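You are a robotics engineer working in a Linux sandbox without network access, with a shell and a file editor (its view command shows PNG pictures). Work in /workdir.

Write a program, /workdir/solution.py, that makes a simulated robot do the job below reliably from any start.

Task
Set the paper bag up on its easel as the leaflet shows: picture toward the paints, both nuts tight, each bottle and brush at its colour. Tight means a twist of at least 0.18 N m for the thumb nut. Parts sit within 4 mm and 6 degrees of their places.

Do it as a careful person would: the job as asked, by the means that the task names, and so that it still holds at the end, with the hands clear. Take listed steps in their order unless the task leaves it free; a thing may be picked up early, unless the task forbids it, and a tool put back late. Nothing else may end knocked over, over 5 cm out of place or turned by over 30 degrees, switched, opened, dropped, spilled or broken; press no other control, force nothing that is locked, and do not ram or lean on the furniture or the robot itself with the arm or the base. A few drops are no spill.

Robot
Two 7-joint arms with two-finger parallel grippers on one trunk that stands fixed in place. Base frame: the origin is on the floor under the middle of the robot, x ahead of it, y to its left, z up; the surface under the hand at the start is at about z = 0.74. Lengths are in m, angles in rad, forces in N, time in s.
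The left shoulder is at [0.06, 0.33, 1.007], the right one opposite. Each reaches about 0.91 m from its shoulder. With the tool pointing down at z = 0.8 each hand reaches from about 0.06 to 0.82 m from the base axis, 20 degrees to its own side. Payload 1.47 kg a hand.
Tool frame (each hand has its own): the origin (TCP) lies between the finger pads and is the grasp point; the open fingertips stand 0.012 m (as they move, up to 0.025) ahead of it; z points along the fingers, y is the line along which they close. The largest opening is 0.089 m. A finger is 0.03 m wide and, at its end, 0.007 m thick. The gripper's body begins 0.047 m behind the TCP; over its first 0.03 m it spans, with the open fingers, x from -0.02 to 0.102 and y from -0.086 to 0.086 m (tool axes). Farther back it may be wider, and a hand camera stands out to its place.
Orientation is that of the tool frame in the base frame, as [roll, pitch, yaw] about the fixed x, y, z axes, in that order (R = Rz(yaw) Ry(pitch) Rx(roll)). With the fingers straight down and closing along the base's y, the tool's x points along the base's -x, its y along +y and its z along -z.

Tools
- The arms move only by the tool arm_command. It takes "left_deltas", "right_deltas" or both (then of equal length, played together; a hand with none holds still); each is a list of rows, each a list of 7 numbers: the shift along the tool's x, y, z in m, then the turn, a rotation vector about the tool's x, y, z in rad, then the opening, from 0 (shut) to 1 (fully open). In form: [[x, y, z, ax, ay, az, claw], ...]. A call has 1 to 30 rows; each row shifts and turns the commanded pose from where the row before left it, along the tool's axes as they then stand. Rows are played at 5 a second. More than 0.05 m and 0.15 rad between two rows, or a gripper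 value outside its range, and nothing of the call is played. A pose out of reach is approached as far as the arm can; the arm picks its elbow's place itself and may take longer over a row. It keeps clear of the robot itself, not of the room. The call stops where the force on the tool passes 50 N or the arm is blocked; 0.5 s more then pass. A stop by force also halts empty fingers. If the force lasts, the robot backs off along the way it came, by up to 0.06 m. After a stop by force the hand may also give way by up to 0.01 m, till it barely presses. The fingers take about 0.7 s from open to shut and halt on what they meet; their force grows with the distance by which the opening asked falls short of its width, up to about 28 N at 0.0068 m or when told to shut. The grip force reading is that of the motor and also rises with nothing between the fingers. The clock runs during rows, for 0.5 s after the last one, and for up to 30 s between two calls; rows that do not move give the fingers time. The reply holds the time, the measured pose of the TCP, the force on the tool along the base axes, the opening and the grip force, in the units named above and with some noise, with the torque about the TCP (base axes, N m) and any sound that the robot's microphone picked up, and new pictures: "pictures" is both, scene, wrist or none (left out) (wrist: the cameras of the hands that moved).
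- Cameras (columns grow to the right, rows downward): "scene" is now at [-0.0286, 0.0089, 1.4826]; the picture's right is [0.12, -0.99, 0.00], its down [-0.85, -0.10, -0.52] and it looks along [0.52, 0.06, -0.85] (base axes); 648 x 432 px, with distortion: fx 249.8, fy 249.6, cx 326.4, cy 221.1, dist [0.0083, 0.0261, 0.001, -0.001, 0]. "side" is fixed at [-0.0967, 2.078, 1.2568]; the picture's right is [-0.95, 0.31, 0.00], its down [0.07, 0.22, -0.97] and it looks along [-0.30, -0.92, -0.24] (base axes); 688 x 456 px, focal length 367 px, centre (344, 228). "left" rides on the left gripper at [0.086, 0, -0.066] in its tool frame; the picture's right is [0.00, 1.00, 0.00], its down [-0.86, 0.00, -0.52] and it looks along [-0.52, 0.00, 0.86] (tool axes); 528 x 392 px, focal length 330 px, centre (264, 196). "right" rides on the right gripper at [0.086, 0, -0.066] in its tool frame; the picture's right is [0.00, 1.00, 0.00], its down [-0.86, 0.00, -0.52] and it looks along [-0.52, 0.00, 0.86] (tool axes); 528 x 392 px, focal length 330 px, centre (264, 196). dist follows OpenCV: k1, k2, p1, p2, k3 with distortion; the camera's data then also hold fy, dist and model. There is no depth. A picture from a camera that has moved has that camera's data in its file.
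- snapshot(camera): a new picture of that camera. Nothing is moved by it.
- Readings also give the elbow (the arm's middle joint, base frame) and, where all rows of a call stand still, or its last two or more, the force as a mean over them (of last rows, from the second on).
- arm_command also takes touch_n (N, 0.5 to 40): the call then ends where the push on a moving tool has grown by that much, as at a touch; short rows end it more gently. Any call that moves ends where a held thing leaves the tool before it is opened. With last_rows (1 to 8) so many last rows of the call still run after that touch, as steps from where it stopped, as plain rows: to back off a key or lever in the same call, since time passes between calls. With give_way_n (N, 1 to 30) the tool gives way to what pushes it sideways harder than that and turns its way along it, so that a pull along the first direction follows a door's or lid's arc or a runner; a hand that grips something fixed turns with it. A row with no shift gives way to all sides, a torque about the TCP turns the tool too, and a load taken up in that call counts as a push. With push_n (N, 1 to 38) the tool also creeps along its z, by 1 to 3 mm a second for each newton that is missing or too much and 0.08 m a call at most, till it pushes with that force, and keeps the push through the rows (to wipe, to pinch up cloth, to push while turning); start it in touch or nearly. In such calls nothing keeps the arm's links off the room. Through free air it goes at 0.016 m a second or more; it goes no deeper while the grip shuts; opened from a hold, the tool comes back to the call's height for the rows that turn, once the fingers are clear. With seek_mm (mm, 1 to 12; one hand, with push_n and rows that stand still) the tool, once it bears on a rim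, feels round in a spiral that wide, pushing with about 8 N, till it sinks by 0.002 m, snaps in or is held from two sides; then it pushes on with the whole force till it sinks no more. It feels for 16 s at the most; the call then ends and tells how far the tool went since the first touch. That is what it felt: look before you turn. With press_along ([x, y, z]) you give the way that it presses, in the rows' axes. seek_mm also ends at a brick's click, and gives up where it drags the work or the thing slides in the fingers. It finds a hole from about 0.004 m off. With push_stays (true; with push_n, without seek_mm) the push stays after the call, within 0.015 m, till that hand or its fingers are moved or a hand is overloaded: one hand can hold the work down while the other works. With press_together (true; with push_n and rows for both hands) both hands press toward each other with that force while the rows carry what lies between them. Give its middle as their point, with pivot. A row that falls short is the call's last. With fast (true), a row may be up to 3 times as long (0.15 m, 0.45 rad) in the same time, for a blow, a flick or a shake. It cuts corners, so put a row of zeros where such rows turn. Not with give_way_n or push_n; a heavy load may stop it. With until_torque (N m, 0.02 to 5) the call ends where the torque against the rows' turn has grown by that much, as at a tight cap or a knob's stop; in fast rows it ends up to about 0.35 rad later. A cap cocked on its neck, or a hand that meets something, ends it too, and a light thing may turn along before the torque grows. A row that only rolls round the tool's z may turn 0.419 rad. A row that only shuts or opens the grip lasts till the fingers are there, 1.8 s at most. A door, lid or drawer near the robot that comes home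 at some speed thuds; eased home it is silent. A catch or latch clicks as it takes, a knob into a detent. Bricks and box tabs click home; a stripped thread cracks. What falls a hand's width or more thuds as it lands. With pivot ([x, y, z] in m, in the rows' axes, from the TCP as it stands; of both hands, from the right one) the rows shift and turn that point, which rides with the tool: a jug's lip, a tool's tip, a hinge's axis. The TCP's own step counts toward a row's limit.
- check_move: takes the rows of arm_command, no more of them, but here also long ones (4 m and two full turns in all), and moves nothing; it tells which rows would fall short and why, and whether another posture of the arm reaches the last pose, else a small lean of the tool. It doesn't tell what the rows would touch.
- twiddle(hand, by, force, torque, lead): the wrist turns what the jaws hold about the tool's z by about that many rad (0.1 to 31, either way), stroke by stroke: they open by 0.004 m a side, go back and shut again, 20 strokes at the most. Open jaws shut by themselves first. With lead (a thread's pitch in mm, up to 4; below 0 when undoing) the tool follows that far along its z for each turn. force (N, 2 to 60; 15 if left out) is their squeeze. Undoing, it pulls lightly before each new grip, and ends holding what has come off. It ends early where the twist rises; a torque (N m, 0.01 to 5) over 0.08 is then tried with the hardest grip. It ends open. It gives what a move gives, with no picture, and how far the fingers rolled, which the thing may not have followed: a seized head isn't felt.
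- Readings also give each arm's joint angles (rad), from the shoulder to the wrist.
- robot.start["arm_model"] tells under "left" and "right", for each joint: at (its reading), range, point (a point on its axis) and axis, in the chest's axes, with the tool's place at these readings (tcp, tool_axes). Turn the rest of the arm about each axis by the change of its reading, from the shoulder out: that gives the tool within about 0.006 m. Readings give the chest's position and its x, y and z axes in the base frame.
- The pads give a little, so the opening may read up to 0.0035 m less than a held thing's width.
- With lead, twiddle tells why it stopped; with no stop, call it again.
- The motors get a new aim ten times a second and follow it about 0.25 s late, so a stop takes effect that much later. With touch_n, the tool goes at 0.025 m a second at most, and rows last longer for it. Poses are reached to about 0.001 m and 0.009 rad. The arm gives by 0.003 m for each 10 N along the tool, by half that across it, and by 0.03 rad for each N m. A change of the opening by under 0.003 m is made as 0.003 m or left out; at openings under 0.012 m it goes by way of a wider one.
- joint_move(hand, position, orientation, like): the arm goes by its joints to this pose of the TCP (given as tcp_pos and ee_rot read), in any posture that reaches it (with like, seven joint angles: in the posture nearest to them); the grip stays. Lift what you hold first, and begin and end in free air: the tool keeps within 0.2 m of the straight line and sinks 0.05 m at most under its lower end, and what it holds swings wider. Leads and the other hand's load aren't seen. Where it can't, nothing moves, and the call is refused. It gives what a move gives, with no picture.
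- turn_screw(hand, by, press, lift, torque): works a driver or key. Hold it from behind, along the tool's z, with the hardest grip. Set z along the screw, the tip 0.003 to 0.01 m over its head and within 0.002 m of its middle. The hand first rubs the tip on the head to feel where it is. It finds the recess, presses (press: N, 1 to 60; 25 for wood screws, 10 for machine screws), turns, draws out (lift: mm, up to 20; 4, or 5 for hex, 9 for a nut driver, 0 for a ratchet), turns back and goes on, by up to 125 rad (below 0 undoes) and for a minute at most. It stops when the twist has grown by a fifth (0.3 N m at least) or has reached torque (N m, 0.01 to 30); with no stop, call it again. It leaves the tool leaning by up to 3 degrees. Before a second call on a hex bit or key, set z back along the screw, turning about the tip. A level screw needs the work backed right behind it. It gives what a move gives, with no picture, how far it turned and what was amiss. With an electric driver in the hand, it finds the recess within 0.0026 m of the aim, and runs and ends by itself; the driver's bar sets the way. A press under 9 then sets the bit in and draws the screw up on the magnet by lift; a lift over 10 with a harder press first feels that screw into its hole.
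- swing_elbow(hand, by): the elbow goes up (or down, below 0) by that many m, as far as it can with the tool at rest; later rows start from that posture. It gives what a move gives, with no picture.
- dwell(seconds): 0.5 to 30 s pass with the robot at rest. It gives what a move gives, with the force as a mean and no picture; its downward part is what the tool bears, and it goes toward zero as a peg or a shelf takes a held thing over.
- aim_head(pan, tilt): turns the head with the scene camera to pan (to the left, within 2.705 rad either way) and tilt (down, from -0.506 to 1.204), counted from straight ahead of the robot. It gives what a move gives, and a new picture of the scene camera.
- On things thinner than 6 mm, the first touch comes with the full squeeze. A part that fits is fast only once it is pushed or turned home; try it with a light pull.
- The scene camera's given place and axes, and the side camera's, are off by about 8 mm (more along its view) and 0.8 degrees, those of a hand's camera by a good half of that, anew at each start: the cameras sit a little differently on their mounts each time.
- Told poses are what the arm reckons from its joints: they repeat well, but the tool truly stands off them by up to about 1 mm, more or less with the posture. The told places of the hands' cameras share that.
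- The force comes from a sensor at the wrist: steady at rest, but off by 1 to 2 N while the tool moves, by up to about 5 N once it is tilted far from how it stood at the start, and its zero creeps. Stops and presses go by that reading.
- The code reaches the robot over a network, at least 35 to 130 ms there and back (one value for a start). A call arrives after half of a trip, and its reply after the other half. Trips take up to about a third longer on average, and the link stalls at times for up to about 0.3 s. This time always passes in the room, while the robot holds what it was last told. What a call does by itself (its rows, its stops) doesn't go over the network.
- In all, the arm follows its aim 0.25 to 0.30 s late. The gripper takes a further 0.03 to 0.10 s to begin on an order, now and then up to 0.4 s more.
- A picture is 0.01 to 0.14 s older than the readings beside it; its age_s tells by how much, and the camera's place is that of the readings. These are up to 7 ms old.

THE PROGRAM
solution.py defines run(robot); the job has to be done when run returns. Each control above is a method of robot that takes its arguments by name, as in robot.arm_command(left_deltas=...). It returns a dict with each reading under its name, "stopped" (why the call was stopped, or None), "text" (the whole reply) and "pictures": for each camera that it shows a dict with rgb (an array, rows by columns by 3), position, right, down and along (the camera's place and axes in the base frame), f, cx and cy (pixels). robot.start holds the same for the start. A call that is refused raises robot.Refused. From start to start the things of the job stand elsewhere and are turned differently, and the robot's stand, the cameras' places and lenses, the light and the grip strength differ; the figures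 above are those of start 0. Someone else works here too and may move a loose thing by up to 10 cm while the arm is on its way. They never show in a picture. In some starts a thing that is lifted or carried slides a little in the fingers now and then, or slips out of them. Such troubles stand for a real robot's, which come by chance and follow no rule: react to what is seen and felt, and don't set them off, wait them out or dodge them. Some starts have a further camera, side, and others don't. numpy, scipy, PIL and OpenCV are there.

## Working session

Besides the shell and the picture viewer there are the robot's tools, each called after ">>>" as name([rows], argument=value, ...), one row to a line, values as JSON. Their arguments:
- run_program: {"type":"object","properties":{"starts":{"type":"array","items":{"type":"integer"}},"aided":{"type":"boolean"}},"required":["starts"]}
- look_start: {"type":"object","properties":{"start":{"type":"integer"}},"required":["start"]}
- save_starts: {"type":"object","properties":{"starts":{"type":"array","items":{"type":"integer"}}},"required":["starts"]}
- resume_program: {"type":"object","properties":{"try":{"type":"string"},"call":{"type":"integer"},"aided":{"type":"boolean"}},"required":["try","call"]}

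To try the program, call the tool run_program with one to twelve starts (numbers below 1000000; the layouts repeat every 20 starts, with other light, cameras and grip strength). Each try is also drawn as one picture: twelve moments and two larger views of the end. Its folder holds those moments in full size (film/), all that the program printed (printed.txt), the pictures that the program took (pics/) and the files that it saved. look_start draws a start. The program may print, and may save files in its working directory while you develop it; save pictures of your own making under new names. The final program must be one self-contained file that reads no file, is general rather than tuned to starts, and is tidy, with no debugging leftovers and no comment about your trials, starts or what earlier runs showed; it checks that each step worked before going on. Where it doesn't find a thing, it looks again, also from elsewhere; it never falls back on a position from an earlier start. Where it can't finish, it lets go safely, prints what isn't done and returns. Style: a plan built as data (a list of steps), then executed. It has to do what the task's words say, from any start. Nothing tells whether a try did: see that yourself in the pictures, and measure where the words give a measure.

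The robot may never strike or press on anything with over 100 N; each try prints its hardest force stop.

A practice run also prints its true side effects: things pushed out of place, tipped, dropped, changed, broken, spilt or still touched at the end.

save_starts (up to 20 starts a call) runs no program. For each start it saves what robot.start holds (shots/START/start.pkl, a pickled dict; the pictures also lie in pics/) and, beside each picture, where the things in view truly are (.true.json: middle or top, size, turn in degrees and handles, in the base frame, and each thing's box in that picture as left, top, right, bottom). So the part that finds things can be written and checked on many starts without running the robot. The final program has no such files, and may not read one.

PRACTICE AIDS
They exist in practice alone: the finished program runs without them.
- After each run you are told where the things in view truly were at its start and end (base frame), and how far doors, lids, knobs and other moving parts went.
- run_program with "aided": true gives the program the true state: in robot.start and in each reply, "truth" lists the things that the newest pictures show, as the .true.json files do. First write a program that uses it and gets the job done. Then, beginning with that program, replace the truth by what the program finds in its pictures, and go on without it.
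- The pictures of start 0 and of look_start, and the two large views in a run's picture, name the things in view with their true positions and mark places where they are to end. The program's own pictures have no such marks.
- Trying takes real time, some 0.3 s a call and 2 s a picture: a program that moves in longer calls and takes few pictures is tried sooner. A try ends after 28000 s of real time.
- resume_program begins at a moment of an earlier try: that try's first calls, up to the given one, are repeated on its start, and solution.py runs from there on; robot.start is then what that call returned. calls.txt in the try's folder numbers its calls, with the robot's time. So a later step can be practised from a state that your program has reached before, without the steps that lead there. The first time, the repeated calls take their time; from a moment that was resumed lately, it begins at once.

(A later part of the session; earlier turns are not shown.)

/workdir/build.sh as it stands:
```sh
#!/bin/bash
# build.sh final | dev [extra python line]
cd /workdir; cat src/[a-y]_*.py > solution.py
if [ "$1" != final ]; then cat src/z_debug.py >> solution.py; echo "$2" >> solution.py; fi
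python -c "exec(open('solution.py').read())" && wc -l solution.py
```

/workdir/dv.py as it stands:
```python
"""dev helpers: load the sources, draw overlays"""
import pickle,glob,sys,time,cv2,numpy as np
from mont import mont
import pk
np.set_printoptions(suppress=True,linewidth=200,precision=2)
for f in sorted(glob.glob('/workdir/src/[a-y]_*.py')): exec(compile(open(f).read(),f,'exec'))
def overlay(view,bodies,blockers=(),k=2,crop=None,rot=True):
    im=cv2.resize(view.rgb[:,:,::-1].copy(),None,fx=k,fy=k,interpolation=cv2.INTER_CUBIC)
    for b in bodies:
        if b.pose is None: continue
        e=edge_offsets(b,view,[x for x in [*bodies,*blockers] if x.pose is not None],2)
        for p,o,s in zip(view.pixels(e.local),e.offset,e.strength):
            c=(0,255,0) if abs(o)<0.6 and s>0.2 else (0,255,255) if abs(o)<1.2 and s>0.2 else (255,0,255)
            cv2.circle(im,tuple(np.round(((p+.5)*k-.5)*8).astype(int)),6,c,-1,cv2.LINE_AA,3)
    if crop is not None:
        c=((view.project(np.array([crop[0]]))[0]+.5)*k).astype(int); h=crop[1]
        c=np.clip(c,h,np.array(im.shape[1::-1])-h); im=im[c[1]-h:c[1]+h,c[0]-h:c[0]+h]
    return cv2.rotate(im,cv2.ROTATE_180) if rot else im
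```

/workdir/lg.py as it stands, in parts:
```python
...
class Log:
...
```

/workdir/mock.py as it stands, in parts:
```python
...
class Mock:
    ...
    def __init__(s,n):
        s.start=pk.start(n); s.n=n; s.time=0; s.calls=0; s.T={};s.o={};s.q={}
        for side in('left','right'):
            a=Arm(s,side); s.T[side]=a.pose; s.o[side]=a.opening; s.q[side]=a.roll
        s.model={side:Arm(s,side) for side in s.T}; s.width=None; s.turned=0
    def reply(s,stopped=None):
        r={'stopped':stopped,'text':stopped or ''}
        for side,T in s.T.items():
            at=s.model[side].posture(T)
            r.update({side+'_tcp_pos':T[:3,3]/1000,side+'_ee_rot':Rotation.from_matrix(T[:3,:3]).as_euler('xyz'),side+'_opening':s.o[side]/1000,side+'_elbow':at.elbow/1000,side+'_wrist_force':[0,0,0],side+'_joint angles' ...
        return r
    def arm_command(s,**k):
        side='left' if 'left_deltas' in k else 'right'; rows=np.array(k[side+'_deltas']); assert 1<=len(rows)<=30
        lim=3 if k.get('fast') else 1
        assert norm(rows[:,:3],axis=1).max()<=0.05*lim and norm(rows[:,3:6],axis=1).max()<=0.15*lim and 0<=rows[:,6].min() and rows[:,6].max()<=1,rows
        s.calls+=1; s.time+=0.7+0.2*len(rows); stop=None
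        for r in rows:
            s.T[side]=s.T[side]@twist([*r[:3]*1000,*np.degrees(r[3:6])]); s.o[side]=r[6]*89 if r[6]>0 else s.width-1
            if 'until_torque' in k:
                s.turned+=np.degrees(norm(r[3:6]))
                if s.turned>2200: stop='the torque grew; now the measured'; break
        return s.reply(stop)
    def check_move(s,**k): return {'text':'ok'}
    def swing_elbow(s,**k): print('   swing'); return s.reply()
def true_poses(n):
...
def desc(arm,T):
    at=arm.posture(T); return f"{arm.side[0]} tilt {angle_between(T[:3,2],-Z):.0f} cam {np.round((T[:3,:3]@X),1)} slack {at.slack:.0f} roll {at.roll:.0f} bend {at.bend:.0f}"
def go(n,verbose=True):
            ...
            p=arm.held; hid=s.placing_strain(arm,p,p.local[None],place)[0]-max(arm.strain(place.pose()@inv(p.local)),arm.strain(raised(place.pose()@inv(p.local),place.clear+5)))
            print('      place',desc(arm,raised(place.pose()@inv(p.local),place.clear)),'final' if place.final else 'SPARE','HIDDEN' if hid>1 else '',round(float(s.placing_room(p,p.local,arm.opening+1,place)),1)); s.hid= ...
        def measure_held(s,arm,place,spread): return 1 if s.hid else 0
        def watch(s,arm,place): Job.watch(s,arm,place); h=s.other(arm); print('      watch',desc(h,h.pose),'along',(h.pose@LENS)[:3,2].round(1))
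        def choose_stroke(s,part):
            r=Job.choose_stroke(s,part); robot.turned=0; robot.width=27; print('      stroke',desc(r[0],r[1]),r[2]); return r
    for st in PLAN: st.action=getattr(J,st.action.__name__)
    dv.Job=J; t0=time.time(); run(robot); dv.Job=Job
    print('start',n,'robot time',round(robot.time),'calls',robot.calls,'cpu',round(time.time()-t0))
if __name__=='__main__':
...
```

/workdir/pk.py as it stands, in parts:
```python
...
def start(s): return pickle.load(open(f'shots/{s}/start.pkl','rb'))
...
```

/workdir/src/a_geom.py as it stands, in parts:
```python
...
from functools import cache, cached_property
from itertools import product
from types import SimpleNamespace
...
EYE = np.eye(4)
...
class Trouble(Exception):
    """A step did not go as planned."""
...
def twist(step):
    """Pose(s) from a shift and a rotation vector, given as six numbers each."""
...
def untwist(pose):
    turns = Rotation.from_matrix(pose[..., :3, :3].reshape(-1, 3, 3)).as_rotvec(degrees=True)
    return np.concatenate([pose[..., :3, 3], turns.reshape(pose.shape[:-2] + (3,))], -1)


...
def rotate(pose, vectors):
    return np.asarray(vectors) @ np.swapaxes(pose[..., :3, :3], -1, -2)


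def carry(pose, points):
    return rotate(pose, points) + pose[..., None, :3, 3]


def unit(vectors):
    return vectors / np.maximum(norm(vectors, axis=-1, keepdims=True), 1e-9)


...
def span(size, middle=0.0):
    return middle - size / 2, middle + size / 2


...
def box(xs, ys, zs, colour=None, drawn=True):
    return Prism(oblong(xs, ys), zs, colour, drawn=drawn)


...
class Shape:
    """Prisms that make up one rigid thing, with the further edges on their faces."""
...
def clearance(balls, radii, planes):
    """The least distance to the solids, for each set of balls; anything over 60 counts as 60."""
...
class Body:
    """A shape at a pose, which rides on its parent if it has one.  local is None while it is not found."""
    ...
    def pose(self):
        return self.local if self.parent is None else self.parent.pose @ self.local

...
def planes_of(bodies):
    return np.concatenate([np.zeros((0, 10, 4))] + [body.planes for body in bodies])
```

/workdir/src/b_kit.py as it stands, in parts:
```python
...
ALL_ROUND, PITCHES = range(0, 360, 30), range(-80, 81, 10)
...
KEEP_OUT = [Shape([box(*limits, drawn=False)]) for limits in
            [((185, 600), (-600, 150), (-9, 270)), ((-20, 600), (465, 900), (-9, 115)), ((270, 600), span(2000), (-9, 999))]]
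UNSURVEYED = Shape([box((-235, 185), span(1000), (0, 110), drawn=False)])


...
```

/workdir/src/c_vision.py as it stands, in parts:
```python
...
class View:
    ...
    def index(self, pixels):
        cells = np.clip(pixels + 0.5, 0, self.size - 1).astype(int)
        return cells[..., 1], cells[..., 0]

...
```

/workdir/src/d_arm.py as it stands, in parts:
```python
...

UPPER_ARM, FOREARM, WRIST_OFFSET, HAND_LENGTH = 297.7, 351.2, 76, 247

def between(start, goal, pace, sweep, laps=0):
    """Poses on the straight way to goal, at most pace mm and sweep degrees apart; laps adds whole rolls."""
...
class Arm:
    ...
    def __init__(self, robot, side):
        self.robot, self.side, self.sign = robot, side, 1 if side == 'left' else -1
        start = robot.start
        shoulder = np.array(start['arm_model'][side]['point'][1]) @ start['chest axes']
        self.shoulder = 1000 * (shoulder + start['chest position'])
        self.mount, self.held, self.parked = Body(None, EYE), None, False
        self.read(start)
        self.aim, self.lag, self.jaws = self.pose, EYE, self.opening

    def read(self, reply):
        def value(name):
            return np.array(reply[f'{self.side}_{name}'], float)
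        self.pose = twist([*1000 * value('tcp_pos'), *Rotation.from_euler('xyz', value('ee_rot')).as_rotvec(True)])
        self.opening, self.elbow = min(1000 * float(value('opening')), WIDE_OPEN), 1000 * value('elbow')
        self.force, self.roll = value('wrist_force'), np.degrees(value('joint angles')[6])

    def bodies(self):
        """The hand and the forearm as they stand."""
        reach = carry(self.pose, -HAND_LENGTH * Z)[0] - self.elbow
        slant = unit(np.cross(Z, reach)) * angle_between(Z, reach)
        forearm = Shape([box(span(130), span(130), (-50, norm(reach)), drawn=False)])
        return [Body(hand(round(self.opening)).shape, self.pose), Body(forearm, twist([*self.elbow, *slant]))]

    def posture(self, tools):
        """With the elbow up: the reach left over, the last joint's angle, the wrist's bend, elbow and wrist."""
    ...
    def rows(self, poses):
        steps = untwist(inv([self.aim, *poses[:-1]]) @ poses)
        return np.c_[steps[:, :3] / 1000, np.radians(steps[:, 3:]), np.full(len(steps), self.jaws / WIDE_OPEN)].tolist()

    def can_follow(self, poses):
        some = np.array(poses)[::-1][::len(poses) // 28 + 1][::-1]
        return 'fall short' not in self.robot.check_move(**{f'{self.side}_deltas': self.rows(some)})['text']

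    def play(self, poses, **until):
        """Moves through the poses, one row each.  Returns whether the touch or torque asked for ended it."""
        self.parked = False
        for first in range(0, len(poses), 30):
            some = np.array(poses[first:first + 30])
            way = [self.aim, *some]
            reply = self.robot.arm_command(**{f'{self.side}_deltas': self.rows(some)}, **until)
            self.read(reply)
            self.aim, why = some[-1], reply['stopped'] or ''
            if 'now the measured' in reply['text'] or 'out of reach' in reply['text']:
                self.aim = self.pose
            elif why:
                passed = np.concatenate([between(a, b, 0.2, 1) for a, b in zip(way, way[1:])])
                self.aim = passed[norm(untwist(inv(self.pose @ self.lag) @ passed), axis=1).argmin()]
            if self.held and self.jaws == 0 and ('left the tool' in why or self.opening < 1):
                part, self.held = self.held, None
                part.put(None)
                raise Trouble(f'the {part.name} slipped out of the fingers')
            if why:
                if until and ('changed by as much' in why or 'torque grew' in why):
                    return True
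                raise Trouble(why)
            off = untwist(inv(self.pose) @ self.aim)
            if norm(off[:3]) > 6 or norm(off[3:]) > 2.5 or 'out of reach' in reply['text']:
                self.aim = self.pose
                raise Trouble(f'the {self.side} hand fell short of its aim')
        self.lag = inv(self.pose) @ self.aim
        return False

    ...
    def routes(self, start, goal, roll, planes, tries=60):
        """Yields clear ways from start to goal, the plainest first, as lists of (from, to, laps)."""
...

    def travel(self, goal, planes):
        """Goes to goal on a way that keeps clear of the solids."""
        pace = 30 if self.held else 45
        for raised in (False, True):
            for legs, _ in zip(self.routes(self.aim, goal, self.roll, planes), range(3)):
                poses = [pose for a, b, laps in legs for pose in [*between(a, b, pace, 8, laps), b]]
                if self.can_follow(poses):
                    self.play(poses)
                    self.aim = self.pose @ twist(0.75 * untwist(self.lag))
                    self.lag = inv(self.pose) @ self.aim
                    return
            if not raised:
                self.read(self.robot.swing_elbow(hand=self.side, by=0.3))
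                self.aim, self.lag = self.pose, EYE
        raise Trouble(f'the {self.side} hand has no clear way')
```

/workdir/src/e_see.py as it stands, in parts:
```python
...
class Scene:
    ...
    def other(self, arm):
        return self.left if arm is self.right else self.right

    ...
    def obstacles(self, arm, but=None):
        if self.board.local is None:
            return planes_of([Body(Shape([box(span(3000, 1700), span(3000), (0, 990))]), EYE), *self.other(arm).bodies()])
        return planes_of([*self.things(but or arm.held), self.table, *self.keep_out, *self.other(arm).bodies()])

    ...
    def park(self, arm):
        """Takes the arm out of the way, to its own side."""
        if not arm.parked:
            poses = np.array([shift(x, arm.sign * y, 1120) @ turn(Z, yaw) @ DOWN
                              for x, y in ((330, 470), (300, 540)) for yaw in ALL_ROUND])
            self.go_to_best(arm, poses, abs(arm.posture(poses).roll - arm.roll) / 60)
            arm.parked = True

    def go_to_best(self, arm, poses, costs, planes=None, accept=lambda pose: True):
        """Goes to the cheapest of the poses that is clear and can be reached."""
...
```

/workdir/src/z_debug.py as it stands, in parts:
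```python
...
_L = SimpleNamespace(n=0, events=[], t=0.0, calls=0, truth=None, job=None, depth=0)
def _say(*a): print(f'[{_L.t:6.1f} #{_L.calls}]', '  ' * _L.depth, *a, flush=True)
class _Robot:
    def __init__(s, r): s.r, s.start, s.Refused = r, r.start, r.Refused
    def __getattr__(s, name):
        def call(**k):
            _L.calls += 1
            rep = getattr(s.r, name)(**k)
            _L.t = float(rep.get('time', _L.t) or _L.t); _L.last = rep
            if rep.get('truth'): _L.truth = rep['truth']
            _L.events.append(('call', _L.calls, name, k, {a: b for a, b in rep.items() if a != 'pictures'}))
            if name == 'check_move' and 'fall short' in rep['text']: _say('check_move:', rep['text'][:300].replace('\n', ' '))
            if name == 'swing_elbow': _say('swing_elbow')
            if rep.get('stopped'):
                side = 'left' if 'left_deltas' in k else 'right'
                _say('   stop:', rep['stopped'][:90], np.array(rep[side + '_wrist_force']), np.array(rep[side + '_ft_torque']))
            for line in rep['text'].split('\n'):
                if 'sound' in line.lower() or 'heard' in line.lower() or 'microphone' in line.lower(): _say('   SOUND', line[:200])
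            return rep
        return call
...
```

```bash
cd /workdir; python - <<'E'
p='src/a_geom.py'; s=open(p).read()
s=s.replace("from itertools import product","from itertools import accumulate, product")
open(p,'w').write(s)
p='src/d_arm.py'; s=open(p).read()
s=s.replace("""        start = robot.start
        shoulder = np.array(start['arm_model'][side]['point'][1]) @ start['chest axes']
        self.shoulder = 1000 * (shoulder + start['chest position'])
""","""        start, model = robot.start, robot.start['arm_model'][side]
        self.points = 1000 * (np.array(model['point'] + [model['tcp']]) @ start['chest axes'] + start['chest position'])
        self.axes = unit(np.array(model['axis']) @ start['chest axes'])
        self.rest, self.ranges, self.shoulder = np.degrees(model['at']), np.degrees(model['range']), self.points[1]
""")
s=s.replace("""        self.force, self.roll = value('wrist_force'), np.degrees(value('joint angles')[6])
""","""        self.force, self.joints = value('wrist_force'), np.degrees(value('joint angles'))
        self.roll = self.joints[6]
""")
old=s[s.index("    def can_follow"):s.index("    def play")]
new='''    def links(self, joints):
        """The joints' points, followed by the tool's, and the joints' axes at these angles."""
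        turns = twist(np.c_[np.zeros((7, 3)), self.axes * (joints - self.rest)[:, None]])
        turns[:, :3, 3] = self.points[:7] - rotate(turns, self.points[:7, None])[:, 0]
        moves = np.array([EYE, *accumulate(turns, np.matmul)])
        return carry(moves, self.points[:, None])[:, 0], rotate(moves[:7], self.axes[:, None])[:, 0]

    def can_follow(self, poses, planes):
        """Whether the arm, which moves its joints as little as it can, gets through the poses with its elbow clear."""
        way = np.concatenate([self.aim[None]] + [between(a, b, 15, 4) for a, b in zip([self.aim, *poses], poses)])
        joints, elbows = self.joints, []
        for a, b in zip(way, way[1:]):
            points, axes = self.links(joints)
            rates = np.r_[np.radians(np.cross(axes, points[7] - points[:7])).T, axes.T]
            joints = (joints + np.linalg.pinv(rates) @ np.r_[b[:3, 3] - a[:3, 3], untwist(b @ inv(a))[3:]]).clip(*self.ranges.T)
            elbows.append(points[3:4])
        room = clearance(np.array(elbows), np.array([ELBOW_SIZE]), planes)
        some = np.array(poses)[::-1][::len(poses) // 28 + 1][::-1]
        return (room.min() > min(10, room[0] - 2)
                and 'fall short' not in self.robot.check_move(**{f'{self.side}_deltas': self.rows(some)})['text'])

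'''
s=s.replace(old,new)
s=s.replace("UPPER_ARM, FOREARM, WRIST_OFFSET, HAND_LENGTH = 297.7, 351.2, 76, 247","UPPER_ARM, FOREARM, WRIST_OFFSET, HAND_LENGTH, ELBOW_SIZE = 297.7, 351.2, 76, 247, 110")
old=s[s.index("    def travel"):]
new='''    def travel(self, goal, planes):
        """Goes to goal on a way that keeps clear of the solids."""
        pace = 30 if self.held else 45
        for sag in (20, 3):
            if self.elbow[2] < self.posture(self.pose).elbow[2] - sag:
                self.read(self.robot.swing_elbow(hand=self.side, by=0.3))
                self.aim, self.lag = self.pose, EYE
            for legs, _ in zip(self.routes(self.aim, goal, self.roll, planes), range(4)):
                poses = [pose for a, b, laps in legs for pose in between(a, b, pace, 8, laps)]
                if self.can_follow(poses, planes):
                    self.play(poses)
                    self.aim = self.pose @ twist(0.75 * untwist(self.lag))
                    self.lag = inv(self.pose) @ self.aim
                    return
        raise Trouble(f'the {self.side} hand has no clear way')


'''
s=s.replace(old,new)
open(p,'w').write(s)
p='src/b_kit.py'; s=open(p).read()
s=s.replace("""            [((185, 600), (-600, 150), (-9, 270)), ((-20, 600), (465, 900), (-9, 115)), ((270, 600), span(2000), (-9, 999))]]""",
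"""            [((185, 600), (-600, 150), (-9, 270)), ((-20, 600), (465, 900), (-9, 115)),
             ((270, 600), span(2000), (-9, 999)), (span(3000), (-999, -660), (-9, 999))]]
UNKNOWN_ROOM = Shape([box((200, 999), span(2000), (0, 990), drawn=False), box(span(2000), (-999, -560), (0, 2000), drawn=False)])""")
open(p,'w').write(s)
p='src/e_see.py'; s=open(p).read()
s=s.replace("planes_of([Body(Shape([box(span(3000, 1700), span(3000), (0, 990))]), EYE), *self.other(arm).bodies()])","planes_of([Body(UNKNOWN_ROOM, EYE), *self.other(arm).bodies()])")
s=s.replace("""for x, y in ((330, 470), (300, 540)) for yaw in ALL_ROUND])
            self.go_to_best(arm, poses, abs(arm.posture(poses).roll - arm.roll) / 60)""","""for x, y in ((330, 410), (330, 470), (300, 540)) for yaw in ALL_ROUND])
            self.go_to_best(arm, poses, abs(arm.posture(poses).roll - arm.roll) / 60 - abs(poses[:, 1, 3]) / 100)""")
open(p,'w').write(s)
E
grep -n "self.aim = self.pose @ twist" -B3 -A3 src/d_arm.py; grep -n "commanded" dev/*.py | head; python - <<'E'
from lg import *
L=Log('010_start7'); print(type(L.start['arm_model']['left']['point']))
arm=L.job.left; e=L.calls[15]; e=[c for c in L.calls.values() if c[2]=='arm_command'][-1]; arm.read(e[4]); print(arm.links(arm.joints)[0],arm.elbow,arm.pose[:3,3])
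E
```

```text
180-                poses = [pose for a, b, laps in legs for pose in between(a, b, pace, 8, laps)]
181-                if self.can_follow(poses, planes):
182-                    self.play(poses)
183:                    self.aim = self.pose @ twist(0.75 * untwist(self.lag))
184-                    self.lag = inv(self.pose) @ self.aim
185-                    return
186-        raise Trouble(f'the {self.side} hand has no clear way')
<class 'list'>
[[  59.77  330.02 1007.  ]
 [  59.77  330.02 1007.  ]
 [ 123.46  177.37 1248.84]
 [ 170.89  166.18 1229.28]
 [ 495.89   66.55 1141.13]
 [ 495.89   66.55 1141.13]
 [ 594.47   44.88 1070.4 ]
 [ 634.49   21.55  927.94]] [ 170.9  166.  1229.1] [634.2  21.  926.9]
```

```bash
cd /workdir; sed -i 's/for pose in between(a, b, pace, 8, laps)\]/for pose in [*between(a, b, pace, 8, laps), b]]/' src/d_arm.py
python - <<'E'
p='mock.py'; s=open(p).read()
s=s.replace("s.o[side]=a.opening; s.q[side]=a.roll","s.o[side]=a.opening; s.q[side]=a.joints")
s=s.replace("""side+'_elbow':at.elbow/1000,side+'_wrist_force':[0,0,0],side+'_joint angles':[0]*6+[np.radians(at.roll)]})""","""side+'_elbow':s.model[side].links(s.q[side])[0][3]/1000,side+'_wrist_force':[0,0,0],side+'_joint angles':np.radians(s.q[side])})""")
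s=s.replace("""            s.T[side]=s.T[side]@twist([*r[:3]*1000,*np.degrees(r[3:6])]);""","""            s.move(side,s.T[side]@twist([*r[:3]*1000,*np.degrees(r[3:6])]));""")
s=s.replace("""    def swing_elbow(s,**k): print('   swing'); return s.reply()""","""    def jac(s,side):
        p,ax=s.model[side].links(s.q[side]); return np.r_[np.radians(np.cross(ax,p[7]-p[:7])).T,ax.T],p
    def move(s,side,G):
        for b in between(s.T[side],G,8,2):
            J,p=s.jac(side); s.q[side]=s.q[side]+np.linalg.pinv(J)@np.r_[b[:3,3]-p[7],untwist(b@inv(s.T[side]))[3:]]; s.T[side]=b
            r=s.model[side].ranges
            if (s.q[side]<r[:,0]).any() or (s.q[side]>r[:,1]).any(): s.limit.add((side,int(np.argmax((s.q[side]<r[:,0])|(s.q[side]>r[:,1])))))
            if side=='right': s.ymin=min(s.ymin,p[3,1])
    def swing_elbow(s,hand,by):
        z0=s.jac(hand)[1][3,2]
        for _ in range(400):
            J,p=s.jac(hand); nul=np.linalg.svd(J)[2][-1]; z=[s.model[hand].links(s.q[hand]+k*nul*0.7)[0][3,2] for k in(-1,0,1)]
            if np.argmax(z)==1: break
            s.q[hand]=s.q[hand]+(np.argmax(z)-1)*nul*0.7
        s.swings+=1; s.time+=3; return s.reply()""")
s=s.replace("s.width=None; s.turned=0","s.width=None; s.turned=0; s.limit=set(); s.ymin=0; s.swings=0")
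s=s.replace("'cpu',round(time.time()-t0))","'cpu',round(time.time()-t0),'swings',robot.swings,'limits',robot.limit,'elbow y rel',round(robot.ymin-B[1,3]))")
open(p,'w').write(s)
E
(OMP_NUM_THREADS=1 python mock.py 1 7 3 1 2 4 5 6 9 10 11 > /tmp/m1.txt 2>&1 &) ; OMP_NUM_THREADS=1 python mock.py 1 18 0 8 12 13 14 15 16 17 19 > /tmp/m2.txt 2>&1; sleep 15; cat /tmp/m1.txt /tmp/m2.txt | grep -v "pick\|place\|stroke\|watch\|==="
```

```text
Not done: screw on the right nut, stand the red bottle, stand the green bottle, stand the black brush, stand the blue brush, look the easel over, take the hands clear.
start 7 robot time 976 calls 211 cpu 100 swings 181 limits {('left', 2), ('left', 3), ('left', 0), ('left', 1)} elbow y rel -424
The easel is set up.
start 3 robot time 705 calls 314 cpu 11 swings 4 limits set() elbow y rel -521
The easel is set up.
start 1 robot time 705 calls 302 cpu 12 swings 7 limits {('right', 6)} elbow y rel -392
Trying to stand the red bottle: the right hand has no clear way
Trying to stand the red bottle: the right hand has no clear way
Trying to stand the red bottle: the right hand has no clear way
Trying to stand the red bottle: the right hand has no clear way
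Trying to stand the red bottle: the right hand has no clear way
Trying to stand the black brush: the right hand has no clear way
Trying to stand the black brush: the right hand has no clear way
Trying to stand the black brush: the right hand has no clear way
Trying to stand the black brush: the right hand has no clear way
Trying to stand the black brush: the right hand has no clear way
The easel is set up.
start 18 robot time 701 calls 303 cpu 13 swings 5 limits {('left', 1), ('left', 2), ('left', 3), ('right', 2)} elbow y rel -536
Trying to slide the bag in: the left hand has no clear way
The easel is set up.
start 0 robot time 690 calls 302 cpu 12 swings 5 limits set() elbow y rel -536
The easel is set up.
start 8 robot time 722 calls 328 cpu 11 swings 6 limits {('left', 2), ('left', 0)} elbow y rel -378
The easel is set up.
start 12 robot time 675 calls 300 cpu 10 swings 4 limits set() elbow y rel -499
The easel is set up.
start 13 robot time 714 calls 305 cpu 10 swings 6 limits {('left', 1), ('left', 3)} elbow y rel -418
The easel is set up.
start 14 robot time 675 calls 300 cpu 9 swings 4 limits set() elbow y rel -490
Trying to stand the red bottle: the red bottle cannot be gripped where it is
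Trying to stand the red bottle: the red bottle cannot be gripped where it is
Trying to stand the red bottle: the red bottle cannot be gripped where it is
Trying to stand the red bottle: the red bottle cannot be gripped where it is
Trying to stand the red bottle: the red bottle cannot be gripped where it is
Trying to stand the black brush: the black brush cannot be gripped where it is
Trying to stand the black brush: the black brush cannot be gripped where it is
Trying to stand the black brush: the black brush cannot be gripped where it is
Trying to stand the black brush: the black brush cannot be gripped where it is
Trying to stand the black brush: the black brush cannot be gripped where it is
Trying to stand the blue brush: the blue brush cannot be gripped where it is
Trying to stand the blue brush: the blue brush cannot be gripped where it is
Trying to stand the blue brush: the blue brush cannot be gripped where it is
Trying to stand the blue brush: the blue brush cannot be gripped where it is
Trying to stand the blue brush: the blue brush cannot be gripped where it is
Not done: screw on the right nut, stand the red bottle, stand the green bottle, stand the black brush, stand the blue brush, look the easel over, take the hands clear.
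start 15 robot time 430 calls 184 cpu 50 swings 12 limits {('right', 1), ('right', 2), ('right', 3), ('right', 0)} elbow y rel -518
The easel is set up.
start 16 robot time 697 calls 303 cpu 10 swings 6 limits {('right', 2)} elbow y rel -505
The easel is set up.
start 17 robot time 682 calls 302 cpu 11 swings 3 limits set() elbow y rel -519
The easel is set up.
start 19 robot time 711 calls 306 cpu 10 swings 4 limits set() elbow y rel -415
```

```bash
cd /workdir; python - <<'E'
p='mock.py'; s=open(p).read()
s=s.replace("""            if (s.q[side]<r[:,0]).any() or (s.q[side]>r[:,1]).any(): s.limit.add""","""            if s.q[side][3]<30 and not s.limit: print('   STRAIGHT',side,s.q[side].round(),desc(s.model[side],b),b[:3,3].round(),[f.name for f in __import__('traceback').extract_stack()[4:-2]])
            if ((s.q[side]<r[:,0]).any() or (s.q[side]>r[:,1]).any()) and not s.limit: print('   LIMIT',side,s.q[side].round(),desc(s.model[side],b),b[:3,3].round(),[f.name for f in __import__('traceback').extract_stack()[4:-2]])
            if (s.q[side]<r[:,0]).any() or (s.q[side]>r[:,1]).any(): s.limit.add""")
open(p,'w').write(s)
E
pkill -f mock.py; (OMP_NUM_THREADS=1 timeout 100 python -u mock.py 1 1 16 7 > /tmp/m1.txt 2>&1 &) ; OMP_NUM_THREADS=1 timeout 100 python -u mock.py 1 18 8 13 15 > /tmp/m2.txt 2>&1;  cat /tmp/m1.txt /tmp/m2.txt | grep  "LIMIT\|STRAI\|===" | cut -c1-260 | awk '{k=$1$NF; if(c[k]++<3 || $1=="===") print; if($1=="===") delete c}'
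```

```text
=== start 1 [ 0.58 -0.1 ]
   LIMIT right [ -2. -25.  -0. 127.  -0.  79. 178.] r tilt 0 cam [-1. -0.  0.] slack 246 roll 177 bend 79 [ 409. -346. 1056.] ['park', 'go_to_best', 'travel', 'play']
=== start 16 [ 0.53 -0.  ]
   LIMIT right [-128.  -11.  175.  114.    5.   48. -133.] r tilt 10 cam [-1.   0.1 -0.2] slack 182 roll -120 bend 52 [420.  75. 924.] ['lower_into', 'lower_into', 'travel', 'play']
=== start 7 [ 0.68 -0.05]
   STRAIGHT left [   8.   75.   -0.   14. -121.  -66.  108.] l tilt 26 cam [ 0.3 -0.8  0.4] slack 48 roll -56 bend 59 [711.  25. 991.] ['play']
   STRAIGHT left [  11.   71.   -5.   20. -121.  -70.  104.] l tilt 26 cam [ 0.3 -0.9  0.4] slack 42 roll -60 bend 62 [711.  25. 991.] ['play']
   LIMIT left [ 12. -46.  -9. 255. -83. -18.  -9.] l tilt 26 cam [ 0.3 -0.9  0.4] slack 39 roll -62 bend 63 [711.  25. 991.] ['play']
=== start 18 [0.58 0.1 ]
   STRAIGHT left [ 34.  55.   1.  29. -14. 107. 135.] l tilt 0 cam [-0.3  1.  -0. ] slack 47 roll 134 bend 79 [613.  23. 987.] ['play']
   STRAIGHT left [ 34.  56.   1.  28. -14. 107. 135.] l tilt 0 cam [-0.3  1.  -0. ] slack 47 roll 134 bend 79 [613.  23. 987.] ['play']
   STRAIGHT left [ 34.  56.   1.  28. -14. 107. 135.] l tilt 0 cam [-0.3  1.  -0. ] slack 47 roll 134 bend 79 [613.  23. 987.] ['grip', 'play']
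   STRAIGHT left [ 35.  57.   1.  26. -17. 108. 132.] l tilt 0 cam [-0.2  1.  -0. ] slack 47 roll 130 bend 79 [613.  23. 987.] ['play']
   LIMIT left [ 38.  89. -11. -31.  -8. 134. 126.] l tilt 0 cam [-0.3  1.  -0. ] slack 47 roll 134 bend 79 [613.  23. 987.] ['play']
=== start 8 [ 0.63 -0.05]
   LIMIT left [ 172.   44. -178.  169.  -37.  -12.   64.] l tilt 5 cam [0.9 0.5 0.1] slack 204 roll 36 bend 76 [ 469.  297. 1078.] ['install', 'pick', 'pick', 'park', 'go_to_best', 'travel', 'play']
=== start 13 [ 0.63 -0.  ]
   STRAIGHT left [ 35.  60. -27.  24.   8. 104. 124.] l tilt 0 cam [-0.3  1.  -0. ] slack 25 roll 128 bend 84 [663.  69. 987.] ['play']
   STRAIGHT left [ 27.  72. -22.  -1.   7. 115. 126.] l tilt 0 cam [-0.3  1.  -0. ] slack 25 roll 128 bend 84 [663.  69. 987.] ['play']
   STRAIGHT left [ 31.  66. -22.  12.   7. 109. 126.] l tilt 0 cam [-0.3  1.  -0. ] slack 25 roll 128 bend 84 [663.  69. 987.] ['grip', 'play']
   STRAIGHT left [ 32.  64. -22.  15.   6. 107. 124.] l tilt 0 cam [-0.2  1.  -0. ] slack 25 roll 126 bend 84 [663.  69. 987.] ['play']
   LIMIT left [ 28.  74. -21.  -4.   6. 113. 111.] l tilt 0 cam [ 0.  1. -0.] slack 25 roll 111 bend 84 [663.  69. 987.] ['play']
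=== start 15 [ 0.63 -0.1 ]
   STRAIGHT right [  47.   92.   15.  -14.  102.  -84. -108.] r tilt 10 cam [ 0.9 -0.5  0.2] slack 36 roll 59 bend 75 [661. -30. 989.] ['play']
   LIMIT right [  47.   92.   15.  -14.  102.  -84. -108.] r tilt 10 cam [ 0.9 -0.5  0.2] slack 36 roll 59 bend 75 [661. -30. 989.] ['play']
```

```bash
cd /workdir; pkill -f mock.py; python - <<'E'
p='mock.py'; s=open(p).read()
s=s.replace("""J,p=s.jac(side); s.q[side]=s.q[side]+np.linalg.pinv(J)@np.r_[b[:3,3]-p[7],untwist(b@inv(s.T[side]))[3:]]; s.T[side]=b""",
"""J,p=s.jac(side); a=s.model[side]; R=np.eye(3)
            for ax,d in zip(a.axes,s.q[side]-a.rest): R=R@cv2.Rodrigues(ax*np.radians(d))[0]
            R=R@a.pose[:3,:3]; e=np.r_[b[:3,3]-p[7],np.degrees(cv2.Rodrigues(b[:3,:3]@R.T)[0][:,0])]; r=a.ranges; W=np.ones(7)
            for _ in range(2):
                dq=W*(np.linalg.pinv(J*W,1e-3)@e); W=W*~((s.q[side]+dq<r[:,0])|(s.q[side]+dq>r[:,1]))
            s.q[side]=s.q[side]+dq; s.T[side]=b""")
open(p,'w').write(s)
E
(OMP_NUM_THREADS=1 timeout 400 python -u mock.py 1 7 3 1 2 4 5 6 9 10 11 > /tmp/m1.txt 2>&1 &) ; OMP_NUM_THREADS=1 timeout 400 python -u mock.py 1 18 0 8 12 13 14 15 16 17 19 > /tmp/m2.txt 2>&1; sleep 25; cat /tmp/m1.txt /tmp/m2.txt | grep -v "pick \|place \|stroke\|watch\|===" | cut -c1-220 | uniq -c -w 40
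```

```text
      1 The easel is set up.
      1 start 7 robot time 792 calls 402 cpu 12 swings 4 limits set() elbow y rel -418
      1 The easel is set up.
      1 start 3 robot time 706 calls 314 cpu 11 swings 4 limits set() elbow y rel -517
      1    LIMIT right [  1. -25.  -3. 127.  -1.  79. 178.] r tilt 0 cam [-1. -0.  0.] slack 246 roll 177 bend 79 [ 409. -346. 1056.] ['park', 'go_to_best', 'travel', 'play']
      1 The easel is set up.
      1 start 1 robot time 698 calls 302 cpu 11 swings 4 limits {('right', 6)} elbow y rel -433
      1 The easel is set up.
      1 start 2 robot time 691 calls 301 cpu 10 swings 3 limits set() elbow y rel -370
      1 The easel is set up.
      1 start 4 robot time 679 calls 300 cpu 10 swings 2 limits set() elbow y rel -324
      1 The easel is set up.
      1 start 5 robot time 688 calls 304 cpu 10 swings 3 limits set() elbow y rel -491
      1 The easel is set up.
      1 start 6 robot time 696 calls 303 cpu 10 swings 5 limits set() elbow y rel -433
      1 The easel is set up.
      1 start 9 robot time 684 calls 301 cpu 10 swings 3 limits set() elbow y rel -350
      1 The easel is set up.
      1 start 10 robot time 676 calls 300 cpu 10 swings 4 limits set() elbow y rel -525
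      1 The easel is set up.
      1 start 11 robot time 693 calls 301 cpu 10 swings 3 limits set() elbow y rel -444
      1 The easel is set up.
      1 start 18 robot time 698 calls 303 cpu 13 swings 4 limits set() elbow y rel -533
      1 Trying to slide the bag in: the left hand has no clear way
      1 The easel is set up.
      1 start 0 robot time 690 calls 302 cpu 12 swings 5 limits set() elbow y rel -533
      1 The easel is set up.
      1 start 8 robot time 713 calls 328 cpu 11 swings 3 limits set() elbow y rel -371
      1 The easel is set up.
      1 start 12 robot time 675 calls 300 cpu 9 swings 4 limits set() elbow y rel -494
      1 The easel is set up.
      1 start 13 robot time 712 calls 305 cpu 10 swings 5 limits set() elbow y rel -416
      1 The easel is set up.
      1 start 14 robot time 674 calls 300 cpu 9 swings 4 limits set() elbow y rel -486
      1 The easel is set up.
      1 start 15 robot time 711 calls 326 cpu 12 swings 3 limits set() elbow y rel -286
      1 The easel is set up.
      1 start 16 robot time 687 calls 301 cpu 10 swings 6 limits set() elbow y rel -466
      1 The easel is set up.
      1 start 17 robot time 682 calls 302 cpu 11 swings 3 limits set() elbow y rel -516
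      1 The easel is set up.
      1 start 19 robot time 702 calls 306 cpu 10 swings 1 limits set() elbow y rel -426
```

```bash
cd /workdir; python - <<'E'
p='src/z_debug.py'; s=open(p).read()
s=s.replace("def _say(*a): print(f'[{_L.t:6.1f} #{_L.calls}]', '  ' * _L.depth, *a, flush=True)","""def _say(*a):
    with open('dbg.txt', 'a') as f: print(f'[{_L.t:6.1f} #{_L.calls}]', ' ' * _L.depth, *a, file=f)""")
s=s.replace("""            for line in rep['text'].split('\\n'):
                if 'sound' in line.lower() or 'heard' in line.lower() or 'microphone' in line.lower(): _say('   SOUND', line[:200])""","""            for line in rep['text'].split('\\n') if name != 'check_move' else []:
                if not line.startswith(('time', 'left_', 'right_', 'chest', 'head pan', 'stops so far', 'stopped in', 'left joints allow', 'right joints allow', 'picture')) and name != 'snapshot': _say('   TEXT', line[:200])""")
open(p,'w').write(s)
E
./build.sh dev "PLAN[:] = PLAN[:4]; ATTEMPTS = 1; Job.find = lambda s, p, near=None: None"
```

```text
1656 solution.py
```

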